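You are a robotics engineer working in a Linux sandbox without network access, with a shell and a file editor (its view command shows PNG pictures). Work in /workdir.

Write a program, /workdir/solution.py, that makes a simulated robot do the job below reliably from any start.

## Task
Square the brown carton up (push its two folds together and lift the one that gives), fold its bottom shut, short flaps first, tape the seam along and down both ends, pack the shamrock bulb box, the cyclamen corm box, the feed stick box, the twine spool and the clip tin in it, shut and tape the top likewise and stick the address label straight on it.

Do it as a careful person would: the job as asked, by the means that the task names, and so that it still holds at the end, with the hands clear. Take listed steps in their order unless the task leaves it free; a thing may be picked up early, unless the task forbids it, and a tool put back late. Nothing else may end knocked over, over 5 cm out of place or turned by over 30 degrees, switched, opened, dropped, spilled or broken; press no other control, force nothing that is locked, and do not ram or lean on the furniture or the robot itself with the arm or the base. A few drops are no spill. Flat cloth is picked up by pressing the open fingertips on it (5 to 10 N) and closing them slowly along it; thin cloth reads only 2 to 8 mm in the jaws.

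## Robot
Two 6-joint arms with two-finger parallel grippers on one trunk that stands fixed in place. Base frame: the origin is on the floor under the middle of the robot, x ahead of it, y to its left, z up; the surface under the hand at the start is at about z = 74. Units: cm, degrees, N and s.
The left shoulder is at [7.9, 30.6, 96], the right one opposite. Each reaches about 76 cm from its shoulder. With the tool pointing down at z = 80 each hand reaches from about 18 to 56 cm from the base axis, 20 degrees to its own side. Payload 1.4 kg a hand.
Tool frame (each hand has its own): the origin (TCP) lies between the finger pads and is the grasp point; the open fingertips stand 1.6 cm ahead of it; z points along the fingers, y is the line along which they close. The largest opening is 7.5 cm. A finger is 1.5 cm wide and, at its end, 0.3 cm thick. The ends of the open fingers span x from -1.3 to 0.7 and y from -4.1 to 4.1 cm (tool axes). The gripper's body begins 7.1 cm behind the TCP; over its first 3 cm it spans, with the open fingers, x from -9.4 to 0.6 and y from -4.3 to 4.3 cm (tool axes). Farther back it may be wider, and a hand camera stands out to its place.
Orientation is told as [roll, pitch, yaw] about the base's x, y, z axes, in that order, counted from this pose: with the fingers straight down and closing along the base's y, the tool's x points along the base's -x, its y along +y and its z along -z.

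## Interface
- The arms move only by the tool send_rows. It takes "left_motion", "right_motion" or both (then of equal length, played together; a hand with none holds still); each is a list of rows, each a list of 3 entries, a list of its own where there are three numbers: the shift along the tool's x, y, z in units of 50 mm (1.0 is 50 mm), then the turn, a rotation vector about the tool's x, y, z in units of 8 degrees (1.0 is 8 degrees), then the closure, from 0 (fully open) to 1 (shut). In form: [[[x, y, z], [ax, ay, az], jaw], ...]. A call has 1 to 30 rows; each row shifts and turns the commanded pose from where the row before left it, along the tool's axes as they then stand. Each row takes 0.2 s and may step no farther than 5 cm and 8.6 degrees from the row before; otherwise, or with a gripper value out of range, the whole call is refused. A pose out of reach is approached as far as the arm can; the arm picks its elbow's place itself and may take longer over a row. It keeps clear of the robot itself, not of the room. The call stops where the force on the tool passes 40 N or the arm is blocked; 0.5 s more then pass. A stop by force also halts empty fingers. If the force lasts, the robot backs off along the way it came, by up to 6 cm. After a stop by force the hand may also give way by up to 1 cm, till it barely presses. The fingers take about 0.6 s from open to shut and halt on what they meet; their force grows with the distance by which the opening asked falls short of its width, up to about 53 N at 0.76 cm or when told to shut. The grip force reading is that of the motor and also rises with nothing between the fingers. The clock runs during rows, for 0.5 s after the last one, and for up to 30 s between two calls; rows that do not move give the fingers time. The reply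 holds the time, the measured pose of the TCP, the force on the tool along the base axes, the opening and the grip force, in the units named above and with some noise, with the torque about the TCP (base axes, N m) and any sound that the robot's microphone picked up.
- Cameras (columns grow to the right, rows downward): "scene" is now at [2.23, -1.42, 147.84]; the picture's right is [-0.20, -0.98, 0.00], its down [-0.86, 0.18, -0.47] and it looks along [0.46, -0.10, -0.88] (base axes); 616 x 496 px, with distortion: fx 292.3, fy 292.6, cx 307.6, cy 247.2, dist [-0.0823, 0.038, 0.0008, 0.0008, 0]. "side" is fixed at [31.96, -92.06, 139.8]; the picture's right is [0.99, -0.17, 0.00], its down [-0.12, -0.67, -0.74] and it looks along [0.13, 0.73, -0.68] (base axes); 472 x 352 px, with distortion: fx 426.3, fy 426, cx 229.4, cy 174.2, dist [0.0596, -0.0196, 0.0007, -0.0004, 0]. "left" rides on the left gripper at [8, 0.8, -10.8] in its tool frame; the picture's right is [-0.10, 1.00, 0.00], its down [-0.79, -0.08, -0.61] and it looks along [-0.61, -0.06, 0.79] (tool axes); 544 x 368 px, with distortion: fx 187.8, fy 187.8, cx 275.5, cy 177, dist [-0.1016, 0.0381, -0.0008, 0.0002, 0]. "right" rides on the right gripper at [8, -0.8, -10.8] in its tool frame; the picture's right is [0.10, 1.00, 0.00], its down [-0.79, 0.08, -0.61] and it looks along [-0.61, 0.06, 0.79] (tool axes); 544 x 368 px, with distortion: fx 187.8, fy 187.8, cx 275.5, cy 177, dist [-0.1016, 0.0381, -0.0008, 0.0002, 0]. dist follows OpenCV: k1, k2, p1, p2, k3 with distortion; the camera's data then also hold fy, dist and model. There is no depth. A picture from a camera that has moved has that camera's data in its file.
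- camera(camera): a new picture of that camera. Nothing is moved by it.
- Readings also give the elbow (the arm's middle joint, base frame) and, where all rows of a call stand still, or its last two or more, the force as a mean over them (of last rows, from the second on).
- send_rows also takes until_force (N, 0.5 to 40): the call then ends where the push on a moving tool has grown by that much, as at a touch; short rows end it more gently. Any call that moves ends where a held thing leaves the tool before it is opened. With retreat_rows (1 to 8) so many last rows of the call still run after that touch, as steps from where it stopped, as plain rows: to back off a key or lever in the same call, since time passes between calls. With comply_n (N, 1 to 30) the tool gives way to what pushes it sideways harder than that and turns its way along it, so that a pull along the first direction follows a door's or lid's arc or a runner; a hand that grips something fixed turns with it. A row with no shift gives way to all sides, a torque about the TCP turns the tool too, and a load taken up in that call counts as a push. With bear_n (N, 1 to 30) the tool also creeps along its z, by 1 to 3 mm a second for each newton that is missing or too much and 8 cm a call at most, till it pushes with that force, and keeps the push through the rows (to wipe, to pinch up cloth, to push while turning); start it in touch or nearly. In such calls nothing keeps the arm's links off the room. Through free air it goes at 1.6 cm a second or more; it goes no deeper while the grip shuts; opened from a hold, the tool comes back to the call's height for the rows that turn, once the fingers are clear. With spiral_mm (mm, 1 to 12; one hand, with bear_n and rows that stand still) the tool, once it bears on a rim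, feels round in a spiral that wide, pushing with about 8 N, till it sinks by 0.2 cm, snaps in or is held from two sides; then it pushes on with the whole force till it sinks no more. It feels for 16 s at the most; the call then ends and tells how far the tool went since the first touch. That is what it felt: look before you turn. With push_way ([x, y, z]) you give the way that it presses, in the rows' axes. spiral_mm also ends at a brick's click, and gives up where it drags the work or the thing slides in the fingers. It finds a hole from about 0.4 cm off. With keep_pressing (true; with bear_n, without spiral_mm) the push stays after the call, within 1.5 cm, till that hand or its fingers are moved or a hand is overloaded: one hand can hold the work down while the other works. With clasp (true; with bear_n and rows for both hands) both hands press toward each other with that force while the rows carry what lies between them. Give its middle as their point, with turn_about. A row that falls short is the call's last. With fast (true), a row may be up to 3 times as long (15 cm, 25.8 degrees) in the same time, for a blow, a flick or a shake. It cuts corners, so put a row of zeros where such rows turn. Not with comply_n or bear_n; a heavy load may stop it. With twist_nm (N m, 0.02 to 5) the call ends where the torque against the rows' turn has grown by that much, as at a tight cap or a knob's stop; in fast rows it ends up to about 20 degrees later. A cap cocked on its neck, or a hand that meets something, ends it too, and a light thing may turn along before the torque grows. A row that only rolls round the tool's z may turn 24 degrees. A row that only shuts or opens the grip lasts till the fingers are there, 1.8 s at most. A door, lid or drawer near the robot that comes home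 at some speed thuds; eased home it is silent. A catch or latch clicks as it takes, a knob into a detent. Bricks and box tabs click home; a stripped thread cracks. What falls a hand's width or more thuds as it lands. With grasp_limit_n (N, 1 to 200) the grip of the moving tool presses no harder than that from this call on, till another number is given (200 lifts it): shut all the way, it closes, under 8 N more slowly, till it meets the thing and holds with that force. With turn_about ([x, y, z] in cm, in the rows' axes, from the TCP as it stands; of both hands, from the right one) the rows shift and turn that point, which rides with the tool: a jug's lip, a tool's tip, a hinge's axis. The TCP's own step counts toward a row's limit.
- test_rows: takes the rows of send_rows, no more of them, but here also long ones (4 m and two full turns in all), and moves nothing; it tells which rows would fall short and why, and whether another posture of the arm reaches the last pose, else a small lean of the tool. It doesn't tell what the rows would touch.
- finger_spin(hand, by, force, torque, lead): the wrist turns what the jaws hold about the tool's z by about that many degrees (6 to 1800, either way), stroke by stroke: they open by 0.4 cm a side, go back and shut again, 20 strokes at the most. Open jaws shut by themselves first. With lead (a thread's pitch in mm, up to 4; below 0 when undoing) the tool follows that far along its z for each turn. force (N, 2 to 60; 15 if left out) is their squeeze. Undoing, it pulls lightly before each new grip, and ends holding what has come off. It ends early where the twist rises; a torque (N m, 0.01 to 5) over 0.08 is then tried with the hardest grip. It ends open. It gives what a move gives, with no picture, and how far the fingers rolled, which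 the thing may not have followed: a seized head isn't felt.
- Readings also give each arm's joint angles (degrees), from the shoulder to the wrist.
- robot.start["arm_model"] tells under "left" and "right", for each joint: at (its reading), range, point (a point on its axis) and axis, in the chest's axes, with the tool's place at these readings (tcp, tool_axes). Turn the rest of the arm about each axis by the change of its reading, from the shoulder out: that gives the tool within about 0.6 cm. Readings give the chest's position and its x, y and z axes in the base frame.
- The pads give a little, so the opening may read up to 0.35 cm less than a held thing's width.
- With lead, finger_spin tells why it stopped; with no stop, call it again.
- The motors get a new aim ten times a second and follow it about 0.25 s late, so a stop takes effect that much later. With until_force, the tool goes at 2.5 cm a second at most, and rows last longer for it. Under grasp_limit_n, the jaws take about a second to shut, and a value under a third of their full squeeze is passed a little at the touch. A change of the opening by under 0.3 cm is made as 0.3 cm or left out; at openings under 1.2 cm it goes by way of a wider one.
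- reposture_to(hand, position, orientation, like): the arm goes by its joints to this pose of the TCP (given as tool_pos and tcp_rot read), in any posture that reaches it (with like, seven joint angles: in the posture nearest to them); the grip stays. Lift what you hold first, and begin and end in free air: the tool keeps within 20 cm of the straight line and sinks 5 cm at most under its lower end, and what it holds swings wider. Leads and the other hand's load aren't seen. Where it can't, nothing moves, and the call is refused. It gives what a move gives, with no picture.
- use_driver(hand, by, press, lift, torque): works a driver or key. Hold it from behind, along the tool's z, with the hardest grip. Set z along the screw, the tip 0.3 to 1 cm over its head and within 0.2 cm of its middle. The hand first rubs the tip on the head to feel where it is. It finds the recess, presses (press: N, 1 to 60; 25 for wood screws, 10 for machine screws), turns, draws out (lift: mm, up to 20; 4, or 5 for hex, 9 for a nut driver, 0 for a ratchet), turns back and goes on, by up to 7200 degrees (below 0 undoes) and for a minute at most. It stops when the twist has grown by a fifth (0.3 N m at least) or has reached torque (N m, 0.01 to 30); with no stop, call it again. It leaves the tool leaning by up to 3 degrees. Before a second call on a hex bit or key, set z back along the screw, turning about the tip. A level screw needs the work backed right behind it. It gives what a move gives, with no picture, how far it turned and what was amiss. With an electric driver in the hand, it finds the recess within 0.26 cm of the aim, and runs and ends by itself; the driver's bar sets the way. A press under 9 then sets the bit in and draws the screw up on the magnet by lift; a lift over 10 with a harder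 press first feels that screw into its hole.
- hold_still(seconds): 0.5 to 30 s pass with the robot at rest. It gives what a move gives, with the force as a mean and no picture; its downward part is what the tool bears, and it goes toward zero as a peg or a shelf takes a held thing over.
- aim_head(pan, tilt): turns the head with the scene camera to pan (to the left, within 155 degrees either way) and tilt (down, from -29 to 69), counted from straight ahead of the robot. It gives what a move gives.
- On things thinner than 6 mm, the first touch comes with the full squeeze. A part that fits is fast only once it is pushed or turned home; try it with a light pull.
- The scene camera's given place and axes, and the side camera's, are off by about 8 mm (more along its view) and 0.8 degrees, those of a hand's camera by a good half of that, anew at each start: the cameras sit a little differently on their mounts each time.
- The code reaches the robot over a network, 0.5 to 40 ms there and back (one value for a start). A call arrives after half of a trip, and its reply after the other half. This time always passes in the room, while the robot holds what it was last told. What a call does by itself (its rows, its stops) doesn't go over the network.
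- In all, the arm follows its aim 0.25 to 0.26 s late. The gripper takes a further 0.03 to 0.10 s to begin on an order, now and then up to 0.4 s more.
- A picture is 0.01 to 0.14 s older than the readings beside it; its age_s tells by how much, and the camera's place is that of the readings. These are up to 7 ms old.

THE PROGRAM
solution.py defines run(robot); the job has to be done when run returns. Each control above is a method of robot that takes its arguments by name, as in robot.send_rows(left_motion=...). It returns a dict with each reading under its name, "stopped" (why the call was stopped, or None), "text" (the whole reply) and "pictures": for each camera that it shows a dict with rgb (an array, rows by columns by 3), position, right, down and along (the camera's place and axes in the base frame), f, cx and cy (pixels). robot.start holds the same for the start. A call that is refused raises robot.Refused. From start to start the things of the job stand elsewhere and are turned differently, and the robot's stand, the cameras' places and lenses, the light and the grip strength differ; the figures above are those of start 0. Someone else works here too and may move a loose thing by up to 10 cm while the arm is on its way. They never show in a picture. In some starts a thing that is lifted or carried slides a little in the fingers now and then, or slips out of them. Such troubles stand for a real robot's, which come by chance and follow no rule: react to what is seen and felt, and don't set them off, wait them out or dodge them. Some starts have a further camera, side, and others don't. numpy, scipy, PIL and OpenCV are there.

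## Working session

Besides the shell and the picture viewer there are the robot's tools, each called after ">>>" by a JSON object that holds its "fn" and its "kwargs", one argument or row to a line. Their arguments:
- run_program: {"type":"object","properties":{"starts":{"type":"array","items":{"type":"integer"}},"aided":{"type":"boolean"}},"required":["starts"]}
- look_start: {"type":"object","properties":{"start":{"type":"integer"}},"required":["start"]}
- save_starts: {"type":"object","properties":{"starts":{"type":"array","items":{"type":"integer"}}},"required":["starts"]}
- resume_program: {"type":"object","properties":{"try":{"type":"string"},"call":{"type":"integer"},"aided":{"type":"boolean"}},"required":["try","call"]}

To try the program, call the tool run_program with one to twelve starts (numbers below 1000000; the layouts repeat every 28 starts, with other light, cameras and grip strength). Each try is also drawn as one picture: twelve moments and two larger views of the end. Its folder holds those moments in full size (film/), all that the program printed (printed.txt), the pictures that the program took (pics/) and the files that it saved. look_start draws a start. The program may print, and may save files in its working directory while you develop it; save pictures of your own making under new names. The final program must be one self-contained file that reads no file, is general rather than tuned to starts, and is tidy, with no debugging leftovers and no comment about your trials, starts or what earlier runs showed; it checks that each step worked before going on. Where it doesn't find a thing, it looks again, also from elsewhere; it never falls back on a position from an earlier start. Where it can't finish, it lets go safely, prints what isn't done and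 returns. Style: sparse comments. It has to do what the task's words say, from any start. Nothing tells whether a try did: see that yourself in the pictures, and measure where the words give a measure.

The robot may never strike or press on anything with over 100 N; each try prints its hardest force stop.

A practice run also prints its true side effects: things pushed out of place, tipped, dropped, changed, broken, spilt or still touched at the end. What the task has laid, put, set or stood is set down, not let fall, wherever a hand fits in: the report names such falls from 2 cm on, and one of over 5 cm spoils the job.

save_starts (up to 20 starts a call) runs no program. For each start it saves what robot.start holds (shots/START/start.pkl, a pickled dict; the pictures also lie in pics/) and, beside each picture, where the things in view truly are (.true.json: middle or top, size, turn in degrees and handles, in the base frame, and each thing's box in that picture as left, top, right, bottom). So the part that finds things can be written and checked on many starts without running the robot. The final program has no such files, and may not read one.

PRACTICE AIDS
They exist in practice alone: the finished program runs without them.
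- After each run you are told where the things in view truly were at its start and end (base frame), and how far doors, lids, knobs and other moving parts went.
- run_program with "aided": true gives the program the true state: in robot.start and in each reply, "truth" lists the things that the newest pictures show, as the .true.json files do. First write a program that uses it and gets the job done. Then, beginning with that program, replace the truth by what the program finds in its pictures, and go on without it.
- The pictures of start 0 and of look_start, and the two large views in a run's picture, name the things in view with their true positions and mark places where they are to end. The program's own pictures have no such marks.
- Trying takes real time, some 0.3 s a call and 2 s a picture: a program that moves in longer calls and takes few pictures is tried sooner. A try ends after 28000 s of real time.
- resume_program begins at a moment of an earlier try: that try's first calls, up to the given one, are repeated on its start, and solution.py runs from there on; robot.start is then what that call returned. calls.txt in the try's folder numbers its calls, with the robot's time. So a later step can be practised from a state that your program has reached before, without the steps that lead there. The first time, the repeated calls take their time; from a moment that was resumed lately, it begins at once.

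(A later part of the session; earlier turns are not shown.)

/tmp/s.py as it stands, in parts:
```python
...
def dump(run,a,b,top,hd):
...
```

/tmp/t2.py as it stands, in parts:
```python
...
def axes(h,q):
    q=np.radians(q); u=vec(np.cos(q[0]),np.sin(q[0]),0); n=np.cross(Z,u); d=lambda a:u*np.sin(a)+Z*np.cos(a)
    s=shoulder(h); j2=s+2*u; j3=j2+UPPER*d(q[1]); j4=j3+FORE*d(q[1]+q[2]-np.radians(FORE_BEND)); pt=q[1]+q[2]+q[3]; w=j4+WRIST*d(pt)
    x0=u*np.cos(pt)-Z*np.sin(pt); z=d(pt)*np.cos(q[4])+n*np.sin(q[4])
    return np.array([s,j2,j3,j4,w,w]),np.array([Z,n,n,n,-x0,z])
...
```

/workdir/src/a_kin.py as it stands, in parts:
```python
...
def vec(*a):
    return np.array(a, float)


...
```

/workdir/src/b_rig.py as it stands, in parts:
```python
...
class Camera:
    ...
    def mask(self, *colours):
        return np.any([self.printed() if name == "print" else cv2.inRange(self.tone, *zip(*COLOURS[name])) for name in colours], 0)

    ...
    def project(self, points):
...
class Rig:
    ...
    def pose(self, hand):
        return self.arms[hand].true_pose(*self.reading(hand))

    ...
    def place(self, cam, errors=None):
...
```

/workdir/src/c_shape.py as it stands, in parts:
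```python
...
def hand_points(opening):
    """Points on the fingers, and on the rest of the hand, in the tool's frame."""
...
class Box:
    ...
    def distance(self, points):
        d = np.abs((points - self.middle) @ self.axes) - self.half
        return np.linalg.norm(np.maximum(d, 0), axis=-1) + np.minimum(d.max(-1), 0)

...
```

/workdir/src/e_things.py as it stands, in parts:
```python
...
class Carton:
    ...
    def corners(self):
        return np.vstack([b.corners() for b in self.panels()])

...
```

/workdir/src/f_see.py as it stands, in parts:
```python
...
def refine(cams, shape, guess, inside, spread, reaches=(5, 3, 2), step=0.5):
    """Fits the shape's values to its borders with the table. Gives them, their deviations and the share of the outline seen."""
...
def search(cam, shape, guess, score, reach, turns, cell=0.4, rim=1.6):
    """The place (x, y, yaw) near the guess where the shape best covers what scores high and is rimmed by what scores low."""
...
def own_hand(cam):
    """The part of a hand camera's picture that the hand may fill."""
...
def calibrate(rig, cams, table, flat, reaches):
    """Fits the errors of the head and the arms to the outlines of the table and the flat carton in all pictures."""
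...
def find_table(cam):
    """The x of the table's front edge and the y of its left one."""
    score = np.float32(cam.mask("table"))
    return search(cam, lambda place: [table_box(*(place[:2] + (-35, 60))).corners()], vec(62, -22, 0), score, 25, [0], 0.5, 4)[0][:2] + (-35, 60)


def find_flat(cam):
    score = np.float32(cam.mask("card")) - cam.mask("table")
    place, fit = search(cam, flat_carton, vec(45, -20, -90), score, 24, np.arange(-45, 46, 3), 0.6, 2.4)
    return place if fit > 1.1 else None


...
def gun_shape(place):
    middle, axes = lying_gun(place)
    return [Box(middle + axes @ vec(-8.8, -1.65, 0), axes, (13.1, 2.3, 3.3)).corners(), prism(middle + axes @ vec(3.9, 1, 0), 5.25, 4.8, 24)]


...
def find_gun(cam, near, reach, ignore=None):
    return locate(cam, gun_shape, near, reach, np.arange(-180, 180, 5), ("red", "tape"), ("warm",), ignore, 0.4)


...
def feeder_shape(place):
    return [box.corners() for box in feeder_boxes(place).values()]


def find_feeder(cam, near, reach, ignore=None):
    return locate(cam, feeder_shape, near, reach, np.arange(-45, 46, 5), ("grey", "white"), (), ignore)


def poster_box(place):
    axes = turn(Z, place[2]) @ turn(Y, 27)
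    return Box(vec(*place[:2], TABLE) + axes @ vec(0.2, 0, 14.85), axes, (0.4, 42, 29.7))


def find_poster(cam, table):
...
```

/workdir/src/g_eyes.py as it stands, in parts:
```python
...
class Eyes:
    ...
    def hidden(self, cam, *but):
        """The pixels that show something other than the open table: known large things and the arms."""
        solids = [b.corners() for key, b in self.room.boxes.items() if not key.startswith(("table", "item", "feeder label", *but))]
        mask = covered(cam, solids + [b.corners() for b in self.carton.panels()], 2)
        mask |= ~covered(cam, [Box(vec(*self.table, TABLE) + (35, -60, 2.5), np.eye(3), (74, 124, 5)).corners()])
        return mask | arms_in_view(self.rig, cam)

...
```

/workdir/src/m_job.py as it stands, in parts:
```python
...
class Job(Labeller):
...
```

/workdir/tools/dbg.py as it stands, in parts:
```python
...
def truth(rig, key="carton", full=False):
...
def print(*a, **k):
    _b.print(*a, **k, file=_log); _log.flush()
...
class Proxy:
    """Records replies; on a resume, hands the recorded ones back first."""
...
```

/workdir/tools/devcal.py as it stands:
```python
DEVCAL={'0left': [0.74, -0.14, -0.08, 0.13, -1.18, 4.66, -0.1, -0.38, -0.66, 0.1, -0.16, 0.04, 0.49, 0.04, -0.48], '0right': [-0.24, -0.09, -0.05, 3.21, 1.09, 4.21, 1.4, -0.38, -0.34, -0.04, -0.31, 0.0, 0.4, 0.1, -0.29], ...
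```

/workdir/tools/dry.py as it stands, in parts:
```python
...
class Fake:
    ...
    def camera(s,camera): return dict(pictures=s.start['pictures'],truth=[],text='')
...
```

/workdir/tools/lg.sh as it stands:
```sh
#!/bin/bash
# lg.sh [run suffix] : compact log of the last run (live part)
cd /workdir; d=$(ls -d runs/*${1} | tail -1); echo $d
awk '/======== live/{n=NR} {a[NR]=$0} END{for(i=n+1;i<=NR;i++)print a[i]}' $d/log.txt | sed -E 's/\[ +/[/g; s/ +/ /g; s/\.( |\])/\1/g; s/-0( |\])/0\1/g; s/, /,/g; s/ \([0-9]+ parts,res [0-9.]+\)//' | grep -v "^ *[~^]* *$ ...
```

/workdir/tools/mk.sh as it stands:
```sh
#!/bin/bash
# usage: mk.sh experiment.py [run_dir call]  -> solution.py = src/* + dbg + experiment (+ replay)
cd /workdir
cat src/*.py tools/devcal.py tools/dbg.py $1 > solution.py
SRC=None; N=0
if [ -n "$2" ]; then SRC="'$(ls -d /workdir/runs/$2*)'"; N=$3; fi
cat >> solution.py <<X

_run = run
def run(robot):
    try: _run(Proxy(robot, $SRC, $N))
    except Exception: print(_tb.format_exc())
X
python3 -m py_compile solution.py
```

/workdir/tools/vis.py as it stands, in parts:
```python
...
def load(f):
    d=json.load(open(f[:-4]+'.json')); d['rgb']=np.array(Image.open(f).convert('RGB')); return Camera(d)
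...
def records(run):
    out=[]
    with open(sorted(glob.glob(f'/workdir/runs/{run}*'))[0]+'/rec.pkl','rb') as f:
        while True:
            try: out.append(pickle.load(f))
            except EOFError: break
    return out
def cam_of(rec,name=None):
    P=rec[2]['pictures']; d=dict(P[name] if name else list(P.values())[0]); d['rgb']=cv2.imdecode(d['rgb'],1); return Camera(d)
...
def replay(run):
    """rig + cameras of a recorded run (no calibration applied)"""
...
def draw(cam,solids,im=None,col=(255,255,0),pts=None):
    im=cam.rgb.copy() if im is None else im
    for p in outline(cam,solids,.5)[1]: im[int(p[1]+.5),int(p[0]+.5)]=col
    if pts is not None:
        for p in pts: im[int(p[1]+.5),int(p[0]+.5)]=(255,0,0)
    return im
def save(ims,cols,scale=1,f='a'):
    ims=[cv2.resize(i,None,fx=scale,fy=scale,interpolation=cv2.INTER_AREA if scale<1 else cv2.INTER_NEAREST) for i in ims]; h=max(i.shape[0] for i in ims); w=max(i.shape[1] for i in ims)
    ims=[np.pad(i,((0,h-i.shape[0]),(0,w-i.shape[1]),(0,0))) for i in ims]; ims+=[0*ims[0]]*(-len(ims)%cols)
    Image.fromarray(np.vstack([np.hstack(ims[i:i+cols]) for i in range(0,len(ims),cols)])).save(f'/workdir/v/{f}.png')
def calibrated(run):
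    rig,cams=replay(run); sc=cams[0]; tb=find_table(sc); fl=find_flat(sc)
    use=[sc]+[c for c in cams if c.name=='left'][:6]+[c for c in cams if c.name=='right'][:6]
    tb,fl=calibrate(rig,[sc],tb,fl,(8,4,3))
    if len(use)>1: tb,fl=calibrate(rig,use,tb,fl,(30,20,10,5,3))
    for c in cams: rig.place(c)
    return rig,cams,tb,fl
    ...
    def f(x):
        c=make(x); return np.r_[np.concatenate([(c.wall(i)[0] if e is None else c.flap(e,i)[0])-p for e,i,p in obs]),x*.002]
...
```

```bash
cd /workdir && W=200 tools/lg.sh 099_start9 | grep -A1 "SEE.*carton" | grep -v "^--" | cut -c1-100 | head -24; W=200 tools/lg.sh 099_start9 | grep -v " go<\|^ carton" | grep -B1 -A3 "crack.* a[5-9]" | grep "crack" | tail -22 | cut -c1-160; for s in 0 1 2 3 7; do echo S$s; W=200 tools/lg.sh 099_start$s | grep "crack<\|see_tube" | cut -c1-165| sed 's/crack<square //' | sed -n '2p;6,12p'; done
```

```text
#60 SEE slide<open_up carton [39.1 -27.2 74.5] way -73.5 shear 2 fits 0.55/0.00
 carton [39.4 -27.2 74.8] moved[0.3 0 0.3] turned[0 0 0] shear 2 flaps [[0,0,0,0],[0,0,0,0]]
#63 SEE slide<open_up carton [38.7 -23.4 74.5] way -76.8 shear 2 fits 0.54/0.00
 carton [39.1 -23.5 74.8] moved[0.3 -0.1 0.3] turned[0 0 0] shear 2 flaps [[0,0,0,0],[0,0,0,0]]
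#68 SEE square<open_up carton [38.7 -23.4 74.5] way -76.7 shear 2 fits 0.63/0.00
 carton [39.1 -23.5 74.8] moved[0.3 -0.1 0.3] turned[0 0 0] shear 2 flaps [[0,0,0,0],[0,0,0,0]]
#79 SEE see_tube<square carton [38.7 -23.4 74.6] way -76.8 shear 3 fits 0.65/0.00 0.64/0.00
 carton [39.1 -23.5 74.8] moved[0.4 -0.1 0.2] turned[0 0 0] shear 2 flaps [[0,0,0,0],[0,0,0,0]]
#83 SEE square<open_up carton [38.7 -23.4 74.6] way -76.8 shear 3 fits 0.65/0.01
 carton [39.1 -23.5 74.8] moved[0.4 -0.1 0.2] turned[0 0 0] shear 2 flaps [[0,0,0,0],[0,0,0,0]]
#94 SEE see_tube<square carton [38.6 -23 74.6] way -77.0 shear 3 fits 0.65/0.00 0.64/0.00
 carton [39 -23.1 74.8] moved[0.4 -0.1 0.2] turned[0 0 0] shear 2 flaps [[0,0,0,0],[0,0,0,0]]
#98 SEE square<open_up carton [38.6 -23 74.6] way -77.0 shear 3 fits 0.66/0.00
 carton [39 -23.1 74.8] moved[0.4 -0.1 0.2] turned[0 0 0] shear 2 flaps [[0,0,0,0],[0,0,0,0]]
#109 SEE see_tube<square carton [38.7 -22.9 74.5] way -77.1 shear 2 fits 0.66/0.00 0.67/0.00
 carton [39 -23 74.8] moved[0.3 -0.1 0.3] turned[0 0 0] shear 2 flaps [[0,0,0,0],[0,0,0,0]]
#113 SEE square<open_up carton [38.7 -22.9 74.5] way -77.1 shear 2 fits 0.64/0.00
 carton [39 -23 74.8] moved[0.3 -0.1 0.3] turned[0 0 0] shear 2 flaps [[0,0,0,0],[0,0,0,0]]
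#124 SEE see_tube<square carton [38.6 -22.9 74.6] way -77.2 shear 3 fits 0.66/0.00 0.64/0.00
 carton [39 -23 74.8] moved[0.4 -0.1 0.2] turned[0 0 0] shear 2 flaps [[0,0,0,0],[0,0,0,0]]
#128 SEE square<open_up carton [38.6 -22.9 74.6] way -77.2 shear 3 fits 0.66/0.00
 carton [39 -23 74.8] moved[0.4 -0.1 0.2] turned[0 0 0] shear 2 flaps [[0,0,0,0],[0,0,0,0]]
#139 SEE see_tube<square carton [38.7 -22.4 74.5] way -78.0 shear 2 fits 0.66/0.00 0.66/0.00
 carton [39 -22.5 74.8] moved[0.3 -0.1 0.3] turned[0 0 0] shear 2 flaps [[0,0,0,0],[0,0,0,0]]
#76 179s crack<square | r p[40.6 -46.1 76.7] e[-0.2 0 -0.3] a0 F[0 -1 -1] o0.0
#77 182s crack<square | r p[39.2 -42.5 77.2] e[-1.1 1.9 0.2] a6 F[0 -2 0] o0.0
#78 184s crack<square | r p[41.3 -48.1 77 ] e[0.1 0.1 0 ] a0 F[-3 4 1] o0.0
#91 201s crack<square | r p[40.4 -46.2 76.5] e[-0.3 -0.1 -0.2] a1 F[1 -1 -1] o0.0
#92 204s crack<square | r p[39.2 -42.4 76.9] e[-1.1 2 0.2] a6 F[1 -1 -1] o0.0
#93 206s crack<square | r p[41.2 -48.1 77 ] e[0 0.2 0.3] a0 F[2 0 0] o0.0
#106 223s crack<square | r p[40.3 -45.8 76.6] e[-0.3 -0.1 -0.3] a1 F[0 0 0] o0.0
#107 226s crack<square | r p[39 -42.2 77.2] e[-1.2 1.8 0.2] a6 F[-1 2 0] o0.0
#108 228s crack<square | r p[41.1 -47.9 77.1] e[0 0 0.1] a1 F[1 -1 -1] o0.0
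#121 245s crack<square | r p[40.2 -45.6 76.7] e[-0.4 0 -0.3] a0 F[2 -1 -1] o0.0
#122 248s crack<square | r p[38.9 -42 77.3] e[-1.2 1.9 0.3] a6 F[2 -1 0] o0.0
#123 250s crack<square | r p[41.1 -47.7 77.2] e[0.1 0.1 0.2] a0 F[-2 2 0] o0.0
#136 267s crack<square | r p[40.1 -45.6 76.5] e[-0.4 0 -0.4] a1 F[2 -4 -2] o0.0
#137 270s crack<square | r p[38.8 -42.1 77 ] e[-1.2 1.8 0.2] a6 F[0 -1 -1] o0.0
#138 272s crack<square | r p[41 -47.7 77 ] e[0 0.1 0.1] a0 F[-4 6 2] o0.0
#151 290s crack<square | r p[39.7 -45.1 76.6] e[-0.5 0 -0.3] a1 F[1 0 0] o0.0
#152 293s crack<square | r p[38.5 -41.5 77 ] e[-1.2 1.9 0.1] a5 F[2 -2 -1] o0.0
#153 295s crack<square | r p[40.5 -47.1 77.1] e[-0.1 0.2 0.2] a0 F[-2 2 1] o0.0
#166 312s crack<square | r p[39.3 -44.4 76.6] e[-0.5 0.1 -0.3] a1 F[0 -1 -2] o0.0
#167 315s crack<square | r p[38.1 -40.8 77 ] e[-1.3 2 0.2] a6 F[0 -1 0] o0.0
#168 317s crack<square | r p[40.2 -46.6 77 ] e[0 0.1 0.1] a0 F[-3 4 1] o0.0
S0
#83 190s | r p[39 -59.2 75.6] e[0 0 0.3] a1 F[-1 -3 5] o0.0
#87 195s | r p[38.7 -58 76 ] e[-0.2 0.1 -0.4] a0 F[0 -2 1] o0.0
#88 198s | r p[38.6 -55.5 76.2] e[-0.3 0.7 -0.2] a2 F[-1 -1 1] o0.0
#89 201s | l p[37.9 -12.5 75.8] e[-0.6 0 0.5] a1 F[-2 21 5] o0.0 | r p[38.5 -54.9 76.3] e[-0.5 1.3 -0.1] a3 F[1 -21 0] o0.0
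#91 210s | l p[38.2 -12.2 75.5] e[-0.3 0.3 0.1] a1 F[0 4 4] o0.0 | r p[38.9 -45.2 91.2] e[0.1 0.1 0.1] a1 F[2 -7 6] o0.0
#92 214s | l p[38.2 -12.2 75.5] e[-0.3 0.3 0.1] a1 F[0 3 4] o0.0 | r p[38.9 -54.3 82.8] e[0 0.2 0.1] a0 F[0 3 1] o0.0
#93 216s | r p[39 -58.5 82.7] e[0 0 0] a1 F[0 3 0] o0.0
#94 SEE see_tube<square carton [44.2 -33.6 76 ] way -89.9 shear 12 fits 0.84/0.00 0.82/0.00
S1
#71 176s | r p[31.4 -40.5 75.1] e[-0.2 -0.4 -0.3] a2 F[1 -2 2] o0.0
#75 180s | r p[31.7 -39 75.8] e[-0.3 -0.1 -0.2] a0 F[1 -1 0] o0.0
#76 183s | r p[32.3 -36.8 76.1] e[-0.2 0.4 0.1] a1 F[-2 -3 0] o0.0
#77 187s | l p[36.9 -1.8 76.6] e[-7.4 -6.5 1.4] a22 F[0 -1 1] o0.0 | r p[31.1 -30.5 79.6] e[-1.4 6.7 3.7] a20 F[1 -1 0] o0.0
#79 195s | l p[40.4 2 75.1] e[-3.8 -2.7 -0.2] a10 F[-1 -3 2] o0.0 | r p[34.6 -26 90.1] e[-1.1 0.8 -1.1] a3 F[0 0 0] o0.0
#80 200s | l p[40.7 2.3 75.1] e[-3.6 -2.4 -0.2] a9 F[-3 -2 3] o0.0 | r p[32.7 -35.4 82.7] e[-0.3 0.2 -0.1] a1 F[-1 1 2] o0.0
#81 201s | r p[31.6 -39.3 82.7] e[-0.2 0.1 0 ] a0 F[0 1 0] o0.0
#82 SEE see_tube<square carton [40.2 -23.3 74.5] way -92.1 shear 2 fits 0.42/0.06 0.67/0.03
S2
#79 190s | r p[44.6 -54.1 75.4] e[-0.3 0 0.1] a1 F[-2 0 5] o0.0
#83 194s | r p[44.8 -52.9 76 ] e[-0.3 0.1 -0.2] a1 F[0 0 -2] o0.0
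#84 197s | r p[45 -50.2 76 ] e[-0.3 1 -0.2] a2 F[-2 0 0] o0.0
#85 201s | l p[50.1 -8.3 75.8] e[0.1 -0.2 0.5] a1 F[2 19 4] o0.0 | r p[44.9 -49.3 76.1] e[-0.3 1.8 -0.1] a4 F[-2 -18 0] o0.0
#87 209s | l p[50.3 -7.8 75.4] e[0.3 0.3 0.1] a1 F[1 4 3] o0.0 | r p[46.8 -40.1 91.2] e[0.3 0.2 0.1] a1 F[2 -7 5] o0.0
#88 213s | l p[50.3 -7.8 75.3] e[0.3 0.3 0.1] a0 F[0 4 4] o0.0 | r p[45.4 -49.3 82.7] e[-0.1 0.1 0.1] a0 F[-3 4 1] o0.0
#89 215s | r p[45.1 -53.4 82.8] e[0.1 0 0.1] a0 F[0 3 0] o0.0
#90 SEE see_tube<square carton [52.9 -29.2 76.4] way -99.7 shear 14 fits 0.70/0.00 0.74/0.00
S3
#65 147s | r p[48.7 -48.8 75.3] e[-0.3 -0.1 -0.1] a1 F[-3 2 4] o0.0
#69 152s | r p[48.8 -47.6 75.8] e[-0.2 -0.1 -0.3] a1 F[1 -1 -1] o0.0
#70 154s | r p[48.4 -45.1 75.9] e[-0.5 0.6 -0.2] a2 F[0 -3 0] o0.0
#71 158s | l p[47.5 -2.5 75.8] e[-0.5 -0.6 0.4] a1 F[7 16 4] o0.0 | r p[48 -44.3 75.6] e[-0.9 1.4 -0.5] a4 F[1 -21 0] o0.0
#73 166s | l p[47.6 -2 75.5] e[-0.4 -0.1 0.1] a1 F[6 2 4] o0.0 | r p[48.3 -34.6 91.1] e[-0.2 0.2 0 ] a2 F[1 -6 5] o0.0
#74 171s | l p[47.6 -2 75.5] e[-0.4 -0.1 0.1] a1 F[2 3 4] o0.0 | r p[48.7 -43.9 82.6] e[-0.2 0.1 0 ] a1 F[-1 2 1] o0.0
#75 172s | r p[49.1 -48 82.6] e[0.1 -0.1 0 ] a0 F[-3 4 1] o0.0
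#76 SEE see_tube<square carton [51.7 -23.1 76.4] way -89.3 shear 15 fits 0.82/0.00 0.84/0.00
S7
#68 161s | r p[50.3 -48.8 75.3] e[-0.6 -0.2 0 ] a2 F[1 -4 4] o0.0
#72 166s | r p[50.5 -47.4 75.8] e[-0.4 -0.1 -0.2] a1 F[-1 1 0] o0.0
#73 169s | r p[50.4 -44.9 75.8] e[-0.5 0.7 -0.2] a2 F[2 -4 -1] o0.0
#74 172s | l p[50.5 -2.5 75.8] e[-0.3 -0.3 0.6] a1 F[2 18 3] o0.0 | r p[50.3 -44.1 75.9] e[-0.6 1.5 -0.1] a4 F[0 -18 0] o0.0
#76 181s | l p[50.7 -2.2 75.4] e[-0.1 0.1 0.1] a0 F[-1 6 5] o0.0 | r p[50.8 -34.4 91.2] e[-0.1 0.2 0.1] a1 F[1 -6 3] o0.0
#77 185s | l p[50.7 -2.1 75.4] e[-0.1 0.1 0.1] a0 F[1 3 3] o0.0 | r p[50.6 -43.7 82.7] e[-0.3 0.1 0.1] a0 F[-1 0 0] o0.0
#78 187s | r p[50.8 -48 82.9] e[-0.1 -0.1 0.2] a0 F[-2 2 0] o0.0
#79 SEE see_tube<square carton [54.9 -22.9 76.5] way -90.3 shear 15 fits 0.72/0.00 0.74/0.00
```

```bash
cd /workdir && cat > exp/peek.py <<'E'
def run(robot):
    px=Proxy.me
    for rec in px.old[1:]: _pk.dump(rec,px.out)
    px.n=px.upto
    for name in ('right','left','scene','side'):
        try: robot.camera(camera=name)
        except Exception as e: print(name,e)
E
tools/mk.sh exp/peek.py 099_start9 77
```

```text
(no output)
```

>>> {"fn": "resume_program", "kwargs": {
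  "try": "099_start9",
  "call": 77,
  "aided": true
}}

```text
start 9: the program ran to its end; ended at 182 s after 4 calls; force stops 0; side effects: none; picture: runs/101_start9/film.png
truly, at the start (base frame, cm): brown carton middle [37.0, -19.0, 74.2], turned -73.0 degrees; shamrock bulb box middle [37.9, 1.1, 76.0], turned 152.0 degrees; brown carton inside top [32.7, -20.3, 82.8], turned -73.0 degrees; cyclamen corm box middle [30.2, 27.9, 76.0], turned -170.0 degrees; feed stick box middle [41.3, 13.0, 75.2], turned 34.0 degrees; twine spool middle [52.2, 25.0, 75.9], turned -69.0 degrees; clip tin middle [62.5, 21.8, 75.5], turned 86.0 degrees; address label middle [53.4, 9.4, 81.5], turned -98.0 degrees; brown carton left wall middle [36.0, -15.7, 74.9], turned to 2.0 degrees (shut 90.0, open 0.0); brown carton left bottom flap middle [27.4, -18.2, 74.9], turned to 0.0 degrees (shut 90.0, open 0.0); brown carton front bottom flap middle [28.0, -21.7, 74.2], turned to 0.0 degrees (shut 90.0, open 0.0); brown carton left top flap middle [44.6, -13.1, 74.9], turned to 0.0 degrees (shut 90.0, open 0.0); brown carton front top flap middle [46.0, -16.4, 74.2], turned to 0.0 degrees (shut 90.0, open 0.0); brown carton back wall middle [41.8, -35.3, 75.2], turned to 178.0 degrees (shut 90.0, open 0.0); brown carton back bottom flap middle [32.8, -38.0, 75.2], turned to 0.0 degrees (shut 90.0, open 0.0); brown carton back top flap middle [50.8, -32.7, 75.2], turned to 0.0 degrees (shut 90.0, open 0.0)
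truly, at the end (base frame, cm): brown carton middle [37.1, -15.1, 74.2], turned -77.0 degrees; shamrock bulb box middle [28.5, 11.2, 76.0], turned 100.0 degrees; brown carton inside top [32.8, -16.1, 82.8], turned -77.0 degrees; cyclamen corm box middle [30.2, 27.9, 76.0], turned -170.0 degrees; feed stick box middle [41.3, 13.0, 75.2], turned 34.0 degrees; twine spool middle [52.2, 25.0, 75.9], turned -69.0 degrees; clip tin middle [62.5, 21.8, 75.5], turned 86.0 degrees; address label middle [53.4, 9.4, 81.5], turned -98.0 degrees; brown carton right bottom flap middle [33.1, -37.1, 74.5], turned to -0.0 degrees (shut 90.0, open 0.0); brown carton back wall middle [41.0, -31.7, 75.2], turned to 178.0 degrees (shut 90.0, open 0.0); brown carton back bottom flap middle [31.9, -33.8, 75.2], turned to 0.0 degrees (shut 90.0, open 0.0); brown carton left wall middle [36.3, -11.7, 74.9], turned to 2.0 degrees (shut 90.0, open 0.0); brown carton left bottom flap middle [27.5, -13.8, 74.9], turned to 0.0 degrees (shut 90.0, open 0.0); brown carton front bottom flap middle [28.0, -17.3, 74.2], turned to 0.0 degrees (shut 90.0, open 0.0); brown carton back top flap middle [50.1, -29.5, 75.2], turned to 0.0 degrees (shut 90.0, open 0.0); red tape gun middle [50.1, -54.7, 76.9], turned 7.0 degrees
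truly, parts that move: brown carton left wall turns from 90 (shut) to 0 (open) degrees: 2 at the start, 2 to 2 on the way, 2 at the end; brown carton left bottom flap turns from 90 (shut) to 0 (open) degrees: 0 at the start, 0 to 0 on the way, 0 at the end; brown carton front bottom flap turns from 90 (shut) to 0 (open) degrees: 0 at the start, 0 to 0 on the way, 0 at the end; brown carton left top flap turns from 90 (shut) to 0 (open) degrees: 0 at the start, 0 to 0 on the way, 0 at the end; brown carton front top flap turns from 90 (shut) to 0 (open) degrees: 0 at the start, 0 to 0 on the way, 0 at the end; brown carton back wall turns from 90 (shut) to 0 (open) degrees: 178 at the start, 178 to 178 on the way, 178 at the end; brown carton back bottom flap turns from 90 (shut) to 0 (open) degrees: 0 at the start, 0 to 0 on the way, 0 at the end; brown carton back top flap turns from 90 (shut) to 0 (open) degrees: 0 at the start, 0 to 0 on the way, 0 at the end
```

```bash
cd /workdir && ls runs/101*/pics; python3 - <<'E'
exec(open('/workdir/tools/vis.py').read())
fs=sorted(glob.glob('/workdir/runs/101*/pics/*.png'))
ims=[np.array(Image.open(f).convert('RGB')) for f in fs if 'left' not in f]
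print([f.split('/')[-1] for f in fs])
save(ims[-3:],3,1)
E
```

```text
102_right.json
102_right.png
103_left.json
103_left.png
104_scene.json
104_scene.png
105_side.json
105_side.png
['102_right.png', '103_left.png', '104_scene.png', '105_side.png']
```

View /workdir/v/a.png

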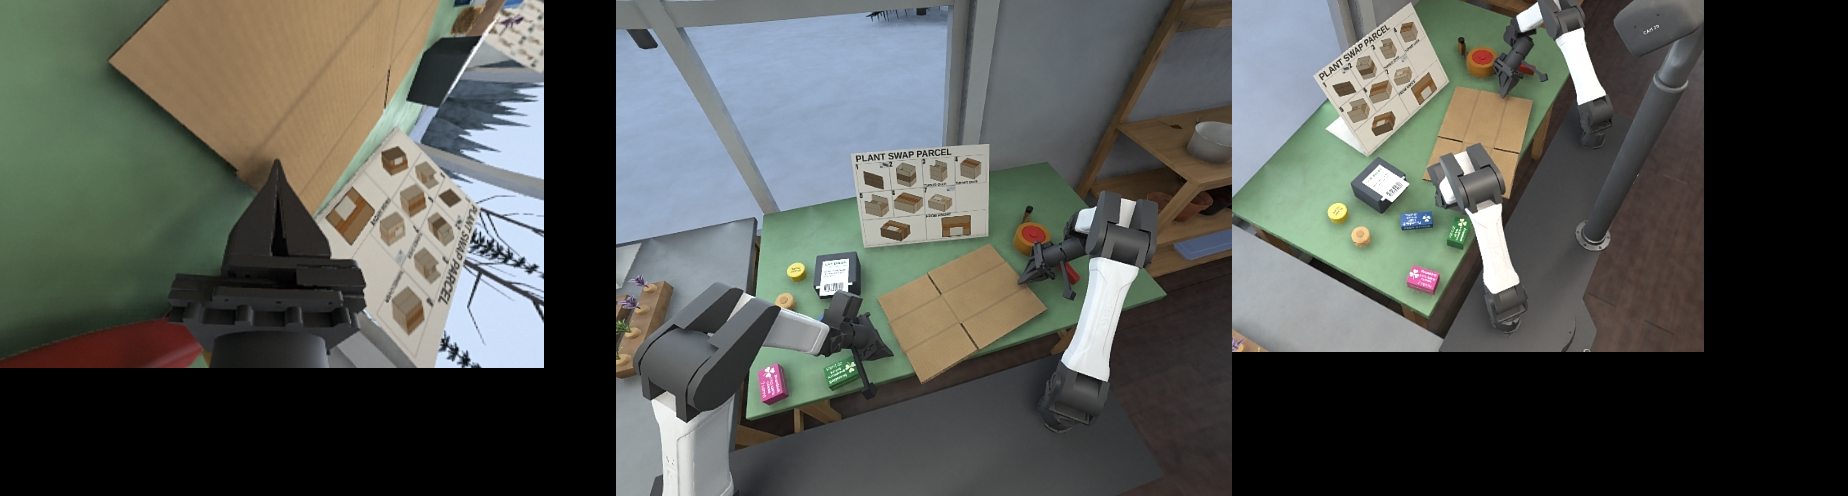

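```bash
cd /workdir && cat >> tools/vis.py <<'E'
def job_at(run,step):
    """the saved state at a step's start"""
    d=sorted(glob.glob(f'/workdir/runs/{run}*'))[0]; K={c.__name__:c for c in (Box,Carton,Item,Arm)}
    def live(o):
        if isinstance(o,dict) and '__kind' in o:
            x=object.__new__(K[o['__kind']]); x.__dict__.update({k:live(v) for k,v in o.items() if k!='__kind'}); return x
        if isinstance(o,dict): return {k:live(v) for k,v in o.items()}
        if type(o) in (list,tuple): return type(o)(live(v) for v in o)
        return o
    s=[x for x in (live(pickle.load(open(f,'rb'))) for f in glob.glob(d+'/state*.pkl')) if x['step']==step][0]
    rs=records(run)
    class FR: start=dict(rs[0][2])
    J=Job(FR()); vars(J).update(s['job']); vars(J.rig).update(s['rig']); vars(J.room).update(s['room']); return J,rs
E
python3 - <<'E'
exec(open('/workdir/tools/vis.py').read())
J,rs=job_at('099_start9',1)
print(J.gun,J.rig.arms['right'].errors)
for n in (71,72,75,76,77,61):
    J.rig.last=rs[n][2]; p,R=J.rig.pose('right'); f,b=hand_points(0.0); P=np.vstack([f,b])@R.T+p
    print(n,p,'z',R[:,2],'x',R[:,0],'low',P[:,2].min().round(2),{k:(round(B.distance(P).min(),1),(np.vstack([f,b])[B.distance(P).argmin()])) for k,B in J.room.boxes.items() if k=='gun handle'})
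E
W=200 tools/lg.sh 099_start9 | grep "SEE gun"
```

```text
[ 49.62 -54.43   5.68] [-0.07 -0.06 -0.02 -0.07  0.03 -1.39 -0.53  0.39  0.03  0.07  0.08 -0.04  0.13  0.01  0.03]
71 [ 40.97 -47.32  76.86] z [ 0.3   0.59 -0.75] x [-0.91  0.41 -0.04] low 75.44 {'gun handle': (np.float64(-0.1), array([-3.69, -4.5 , -6.  ]))}
72 [ 41.12 -47.44  76.07] z [ 0.3   0.59 -0.75] x [-0.91  0.41 -0.04] low 74.64 {'gun handle': (np.float64(-0.8), array([-5.11, -4.5 , -6.  ]))}
75 [ 40.73 -46.46  76.74] z [ 0.29  0.6  -0.75] x [-0.91  0.41 -0.03] low 75.33 {'gun handle': (np.float64(-0.2), array([-6.54, -4.5 , -6.  ]))}
76 [ 40.56 -46.11  76.66] z [ 0.29  0.6  -0.75] x [-0.91  0.41 -0.03] low 75.24 {'gun handle': (np.float64(-0.3), array([-6.54, -4.5 , -6.  ]))}
77 [ 39.21 -42.47  77.22] z [ 0.25  0.65 -0.72] x [-0.91  0.41  0.05] low 75.84 {'gun handle': (np.float64(1.1), array([-9.4, -4.5, -8.4]))}
61 [ 38.05 -24.93  77.08] z [ 0.51  0.09 -0.85] x [-0.84 -0.15 -0.52] low 75.35 {'gun handle': (np.float64(26.1), array([ 0.6, -4.5, -6. ]))}
#46 SEE gun by scene: [49.6 -54.4 5.7]
```

```bash
cd /workdir && W=200 tools/lg.sh 099_start3 | grep "SEE gun"; W=200 tools/lg.sh 099_start8 | grep "SEE"; W=200 tools/lg.sh 099_start0 | awk '/STEP 10/{f=1} f' | cut -c1-170;  W=200 tools/lg.sh 099_start1 | awk '/STEP 10/{f=1} f' | cut -c1-170; python3 - <<'E'
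exec(open('/workdir/tools/vis.py').read())
ims=[]
rs=records('099_start3'); sc=[r for r in rs if r[0]=='camera' and r[1]['camera']=='scene']; ims.append(cam_of(sc[1]).rgb[100:400,100:560])
rs=records('099_start8'); sc=[r for r in rs if r[0]=='camera' and r[1]['camera']=='scene']; ims.append(cam_of(sc[1]).rgb[100:400,100:560])
import os
f=sorted(glob.glob('/workdir/runs/099_start0/film/*')); print(f[-3:])
save(ims,2,1.5)
E
```

```text
#47 SEE gun by scene: [59.7 -56 19.3]
#149 SEE gun by right: [67.1 -54 170 ]
#47 SEE feeder by scene: NOT FOUND TRUE [60.2,8.6,81.5] y-95.0 t0
#48 SEE feeder by scene: NOT FOUND TRUE [60.2,8.6,81.5] y-95.0 t0
#50 SEE feeder by left: NOT FOUND TRUE [60.2,8.6,81.5] y-95.0 t0
#52 SEE feeder by left: NOT FOUND TRUE [60.2,8.6,81.5] y-95.0 t0
#54 SEE feeder by left: NOT FOUND TRUE [60.2,8.6,81.5] y-95.0 t0
=== STEP 10 sticking the label on at call 492 clock 1234 cpu 52
#494 1243s go<take_label | l p[53.4 -0.8 81.6] e[-0.3 1 -0.6] a2 F[0 0 2] o3.4
#495 1244s take_label<label | l p[57.9 -2.1 81 ] e[-0.6 0.8 -1.1] a3 F[0 1 0] o3.4
#496 1246s take_label<label | l p[58.5 -2.5 82.7] e[0.1 0.4 0.7] a3 F[-2 1 3] o0.02
#497 1249s take_label<label | l p[48.6 0.1 82.2] e[-0.3 0.7 -1.2] a3 F[1 -2 -4] o0.02
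#498 1253s take_label<label | l p[48.8 -0.3 95.1] e[0 0.2 -1.3] a3 F[0 0 -2] o0.02
#499 1256s go<stick_label | l p[36.5 -18 93.1] e[0.2 0.2 -1.1] a2 F[-2 4 1] o0.02
#500 1261s stick_label<label | l p[35.7 -17.2 86.6] e[0.4 -0.4 0.8] a2 F[-1 3 5] o0.02
#501 1266s go<approach | r p[41.4 -26.3 90.2] e[-0.3 -0.8 0.2] a1 F[-4 0 -1] o3.48
#502 1269s stick_label<label | r p[40.5 -24.9 86.3] e[0 -1 0.2] a1 F[1 -1 7] o3.48
#503 1270s stick_label<label | l p[35.6 -17 85.9] e[0.3 -0.2 0.2] a1 F[0 0 1] o0.84
#504 1274s stick_label<label | l p[31.1 -11 87.5] e[0 0.2 -1.2] a3 F[1 -1 1] o0.84
#505 1278s stick_label<label | l p[38.4 -6.6 85.1] e[-0.3 0.2 -0.5] a2 F[0 -1 13] o0.0
#507 1286s stick_label<label | r p[38.2 -20.1 86.4] e[2.6 -2.9 0.3] a9 F[8 -5 13] o3.48
#508 1289s stick_label<label | r p[38.2 -21.6 91.4] e[-0.4 -0.4 0.3] a0 F[-2 1 0] o3.48 | l p[36.9 -4.2 88.5] e[0 0.2 -1.1] a3 F[0 -1 -1] o0.0
#510 1297s go<rest | l p[25.3 45.7 103 ] e[-0.7 -0.3 1 ] a3 F[1 0 -1] o0.0
#511 1302s go<rest | r p[24 -52.4 103.2] e[0 -0.4 0.2] a0 F[3 -2 1] o3.48
=== DONE at call 511 clock 1302
=== STEP 10 sticking the label on at call 544 clock 1405 cpu 73
#546 1416s go<take_label | l p[45.7 14 81.9] e[0 0 0] a0 F[0 1 2] o3.4
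#547 1417s take_label<label | l p[50 16.2 82 ] e[-0.3 0.2 0.1] a1 F[-1 0 2] o3.4
#548 1418s take_label<label | l p[50.1 16.1 82.1] e[-0.2 0.1 0.2] a1 F[-1 1 2] o0.02
#549 1422s take_label<label | l p[41.1 12.2 83.2] e[0 0.1 -0.2] a0 F[0 0 2] o0.02
#550 1425s take_label<label | l p[41.2 12.2 95.9] e[0.1 0.1 -0.4] a0 F[0 1 -1] o0.02
#551 1429s go<stick_label | l p[36.5 -19 93.8] e[0.2 0.2 -0.4] a1 F[-1 1 1] o0.02
#552 1433s stick_label<label | l p[35.5 -17.8 86.3] e[0.4 -0.1 0.6] a1 F[0 0 1] o0.02
#553 1439s go<approach | r p[42 -26.5 89.9] e[-0.1 -0.6 -0.1] a0 F[-5 0 -1] o3.49
#554 1441s stick_label<label | r p[40.9 -25.4 86.1] e[0.1 -0.9 0 ] a1 F[0 -1 8] o3.49
#555 1442s stick_label<label | l p[35.5 -17.8 86.1] e[0.4 0 0.4] a1 F[-1 2 2] o0.65
#556 1446s stick_label<label | l p[30.9 -12.5 88.3] e[0.3 -0.1 -0.4] a1 F[3 -3 -2] o0.65
#557 1450s stick_label<label | l p[37.7 -7.2 85.3] e[-0.1 0.4 -0.3] a2 F[0 0 12] o0.0
#559 1458s stick_label<label | r p[39.1 -21.3 86.2] e[3.7 -3.2 0.1] a11 F[5 -7 14] o3.49
#560 1461s stick_label<label | r p[38.6 -22.3 90.9] e[-0.1 -0.4 -0.1] a1 F[-4 -1 0] o3.49 | l p[36.1 -5.3 89.3] e[0.3 0 -0.3] a0 F[2 -1 -2] o0.0
#562 1470s go<rest | l p[25.9 46 101.8] e[-0.1 0 -0.2] a1 F[0 -1 -2] o0.0
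#563 1475s go<rest | r p[23.9 -52.5 102.7] e[-0.1 -0.5 -0.3] a0 F[1 -2 2] o3.49
=== DONE at call 563 clock 1475
['/workdir/runs/099_start0/film/09_1060s.png', '/workdir/runs/099_start0/film/10_1109s.png', '/workdir/runs/099_start0/film/11_1303s.png']
```

View /workdir/v/a.png

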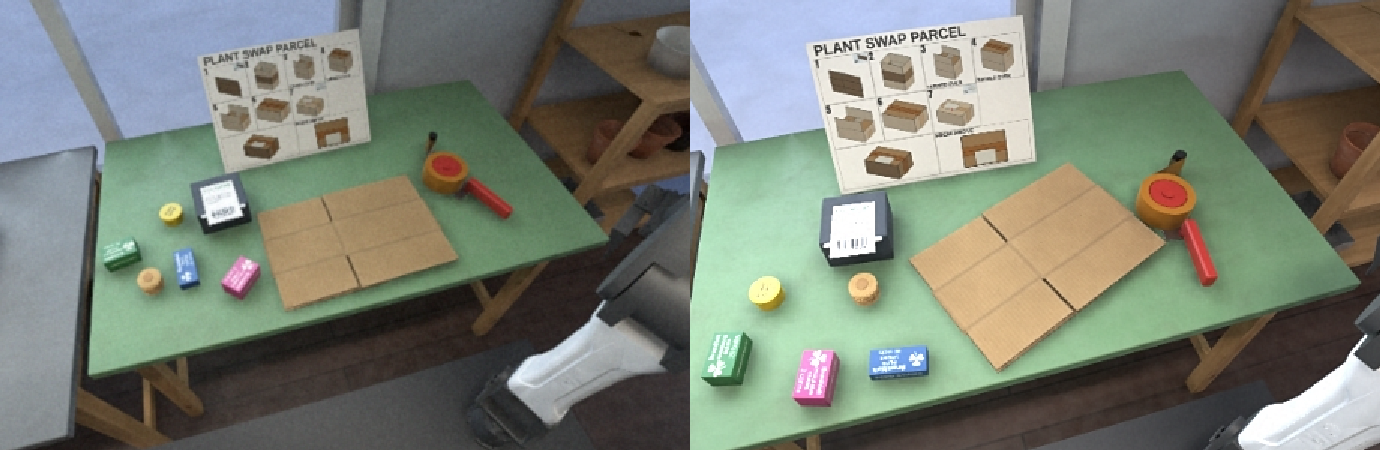

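```bash
cd /workdir && cat > /tmp/t.py <<'E'
exec(open('/workdir/tools/vis.py').read())
J,rs=job_at('099_start3',3)
rig,cams=replay('099_start3'); c=[c for c in cams if c.n==149][0]; J.rig.last=rs[148][2]; J.rig.place(c)
h=J.hidden(c,'gun'); m=c.mask('red','tape')
im=draw(c,gun_shape(J.gun)); im2=c.rgb.copy(); im2[m]=(255,0,255); im2[h|own_hand(c)]//=3
print(find_gun(c,J.gun,12,h))
ims=[im,im2]
rig,cams,tb,fl=calibrated('099_start8'); c=[c for c in cams if c.n==47 or c.n==46][0]; print(c.n,c.name,tb)
po=find_poster(c,tb); print(po)
t=c.truth['address label']; place=vec(*t['centre'][:2],t['yaw']+90)
im=draw(c,feeder_shape(place)); P=poster_box(po); P=Box(P.middle + P.axes[:, 0], P.axes, P.half * 2 + (3, 2, 2)); draw(c,[P.corners()],im,(255,0,0))
im2=c.rgb.copy(); im2[c.mask('grey')]=(0,0,255); im2[c.mask('white')]=(255,0,255)
print(find_feeder(c,vec(tb[0]+30,tb[1]-30,0),25))
px=np.int32(c.project(vec(*t['centre'])+[(0,0,0),(3,2,0),(-3,-2,0),(3,5,0),(3,-5,0),(7,0,0)])); print(c.tone[px[:,1],px[:,0]],c.rgb[px[:,1],px[:,0]])
ims+=[cv2.resize(i[130:314,130:402],None,fx=2,fy=2,interpolation=0) for i in (im,im2)]
save(ims,2,1)
E
python3 /tmp/t.py
```

```text
[ 67.07 -53.97 170.03]
47 scene [29.16 40.07]
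[62.38 -7.12  3.66]
[59.88  8.94 -6.17]
[[-0.22 -0.22  0.51]
 [-0.22 -0.22  0.51]
 [-0.22 -0.22  0.49]
 [-0.14 -0.31 -0.11]
 [-0.13 -0.32 -0.18]
 [-0.13 -0.31 -0.18]] [[255 255 255]
 [254 254 255]
 [255 255 255]
 [126 136 150]
 [115 127 141]
 [113 125 138]]
```

View /workdir/v/a.png

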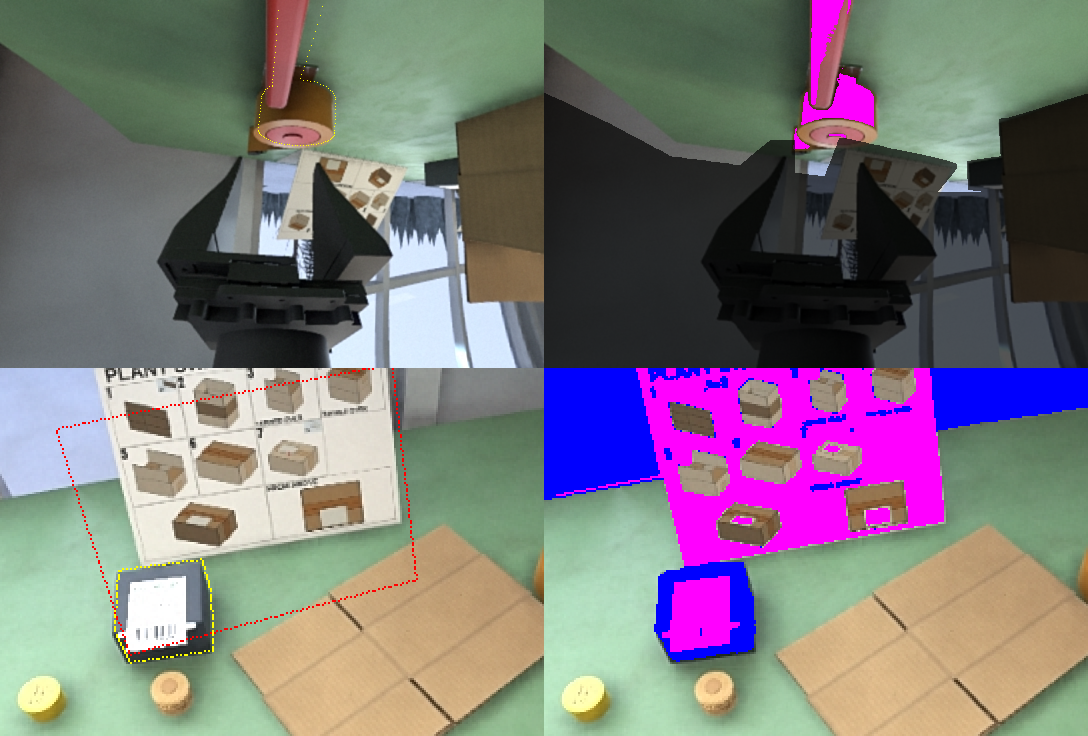

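```bash
cd /workdir && cat > /tmp/t.py <<'E'
exec(open('/workdir/tools/vis.py').read())
def fp(cam,table):
    def shape(place): return [poster_box(place).corners()]
    score = np.float32(cam.mask("white")) - cam.mask("table")
    place, f = search(cam, shape, vec(table[0] + 47, table[1] - 60, 0), score, 15, np.arange(-24, 25, 3), 0.6)
    v,_,seen=refine([cam], shape, place, ("grey", "white"), (2, 2, 4))
    return v,f,seen
ims=[]
for s in (0,1,2,3,6,7,8,9):
    rig,cams=replay(f'099_start{s}'); sc=[c for c in cams if c.name=='scene'][1]
    tb,fl=calibrate(rig,[sc],find_table(sc),find_flat(sc),(8,4,3))
    old=find_poster(sc,tb); v,f,seen=fp(sc,tb); print(s,tb.round(),'old',(old-(*tb,0)).round(),'new',(v-(*tb,0)).round(),round(f,2),round(seen,2))
    im=draw(sc,[poster_box(v).corners()],col=(255,0,0)); ims.append(im[70:290,170:450])
save(ims,4,1)
E
python3 /tmp/t.py
```

```text
0 [31. 26.] old [ 37. -62.   4.] new [ 37. -62.   4.] 1.0 0.42
1 [25. 47.] old [ 45. -57.  -2.] new [ 45. -57.  -2.] 0.92 0.49
2 [35. 29.] old [ 41. -65.   3.] new [ 42. -66.   7.] 0.84 0.38
3 [36. 35.] old [ 48. -54.   2.] new [ 48. -54.   2.] 0.76 0.39
6 [25. 26.] old [ 48. -58.   0.] new [ 48. -58.  -0.] 0.82 0.27
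7 [36. 35.] old [ 46. -60.  -1.] new [ 46. -60.  -1.] 0.85 0.41
8 [30. 41.] old [ 33. -47.   4.] new [ 46. -50.   1.] 0.69 0.34
9 [24. 36.] old [ 40. -56.  -9.] new [ 40. -56.  -9.] 1.0 0.52
```

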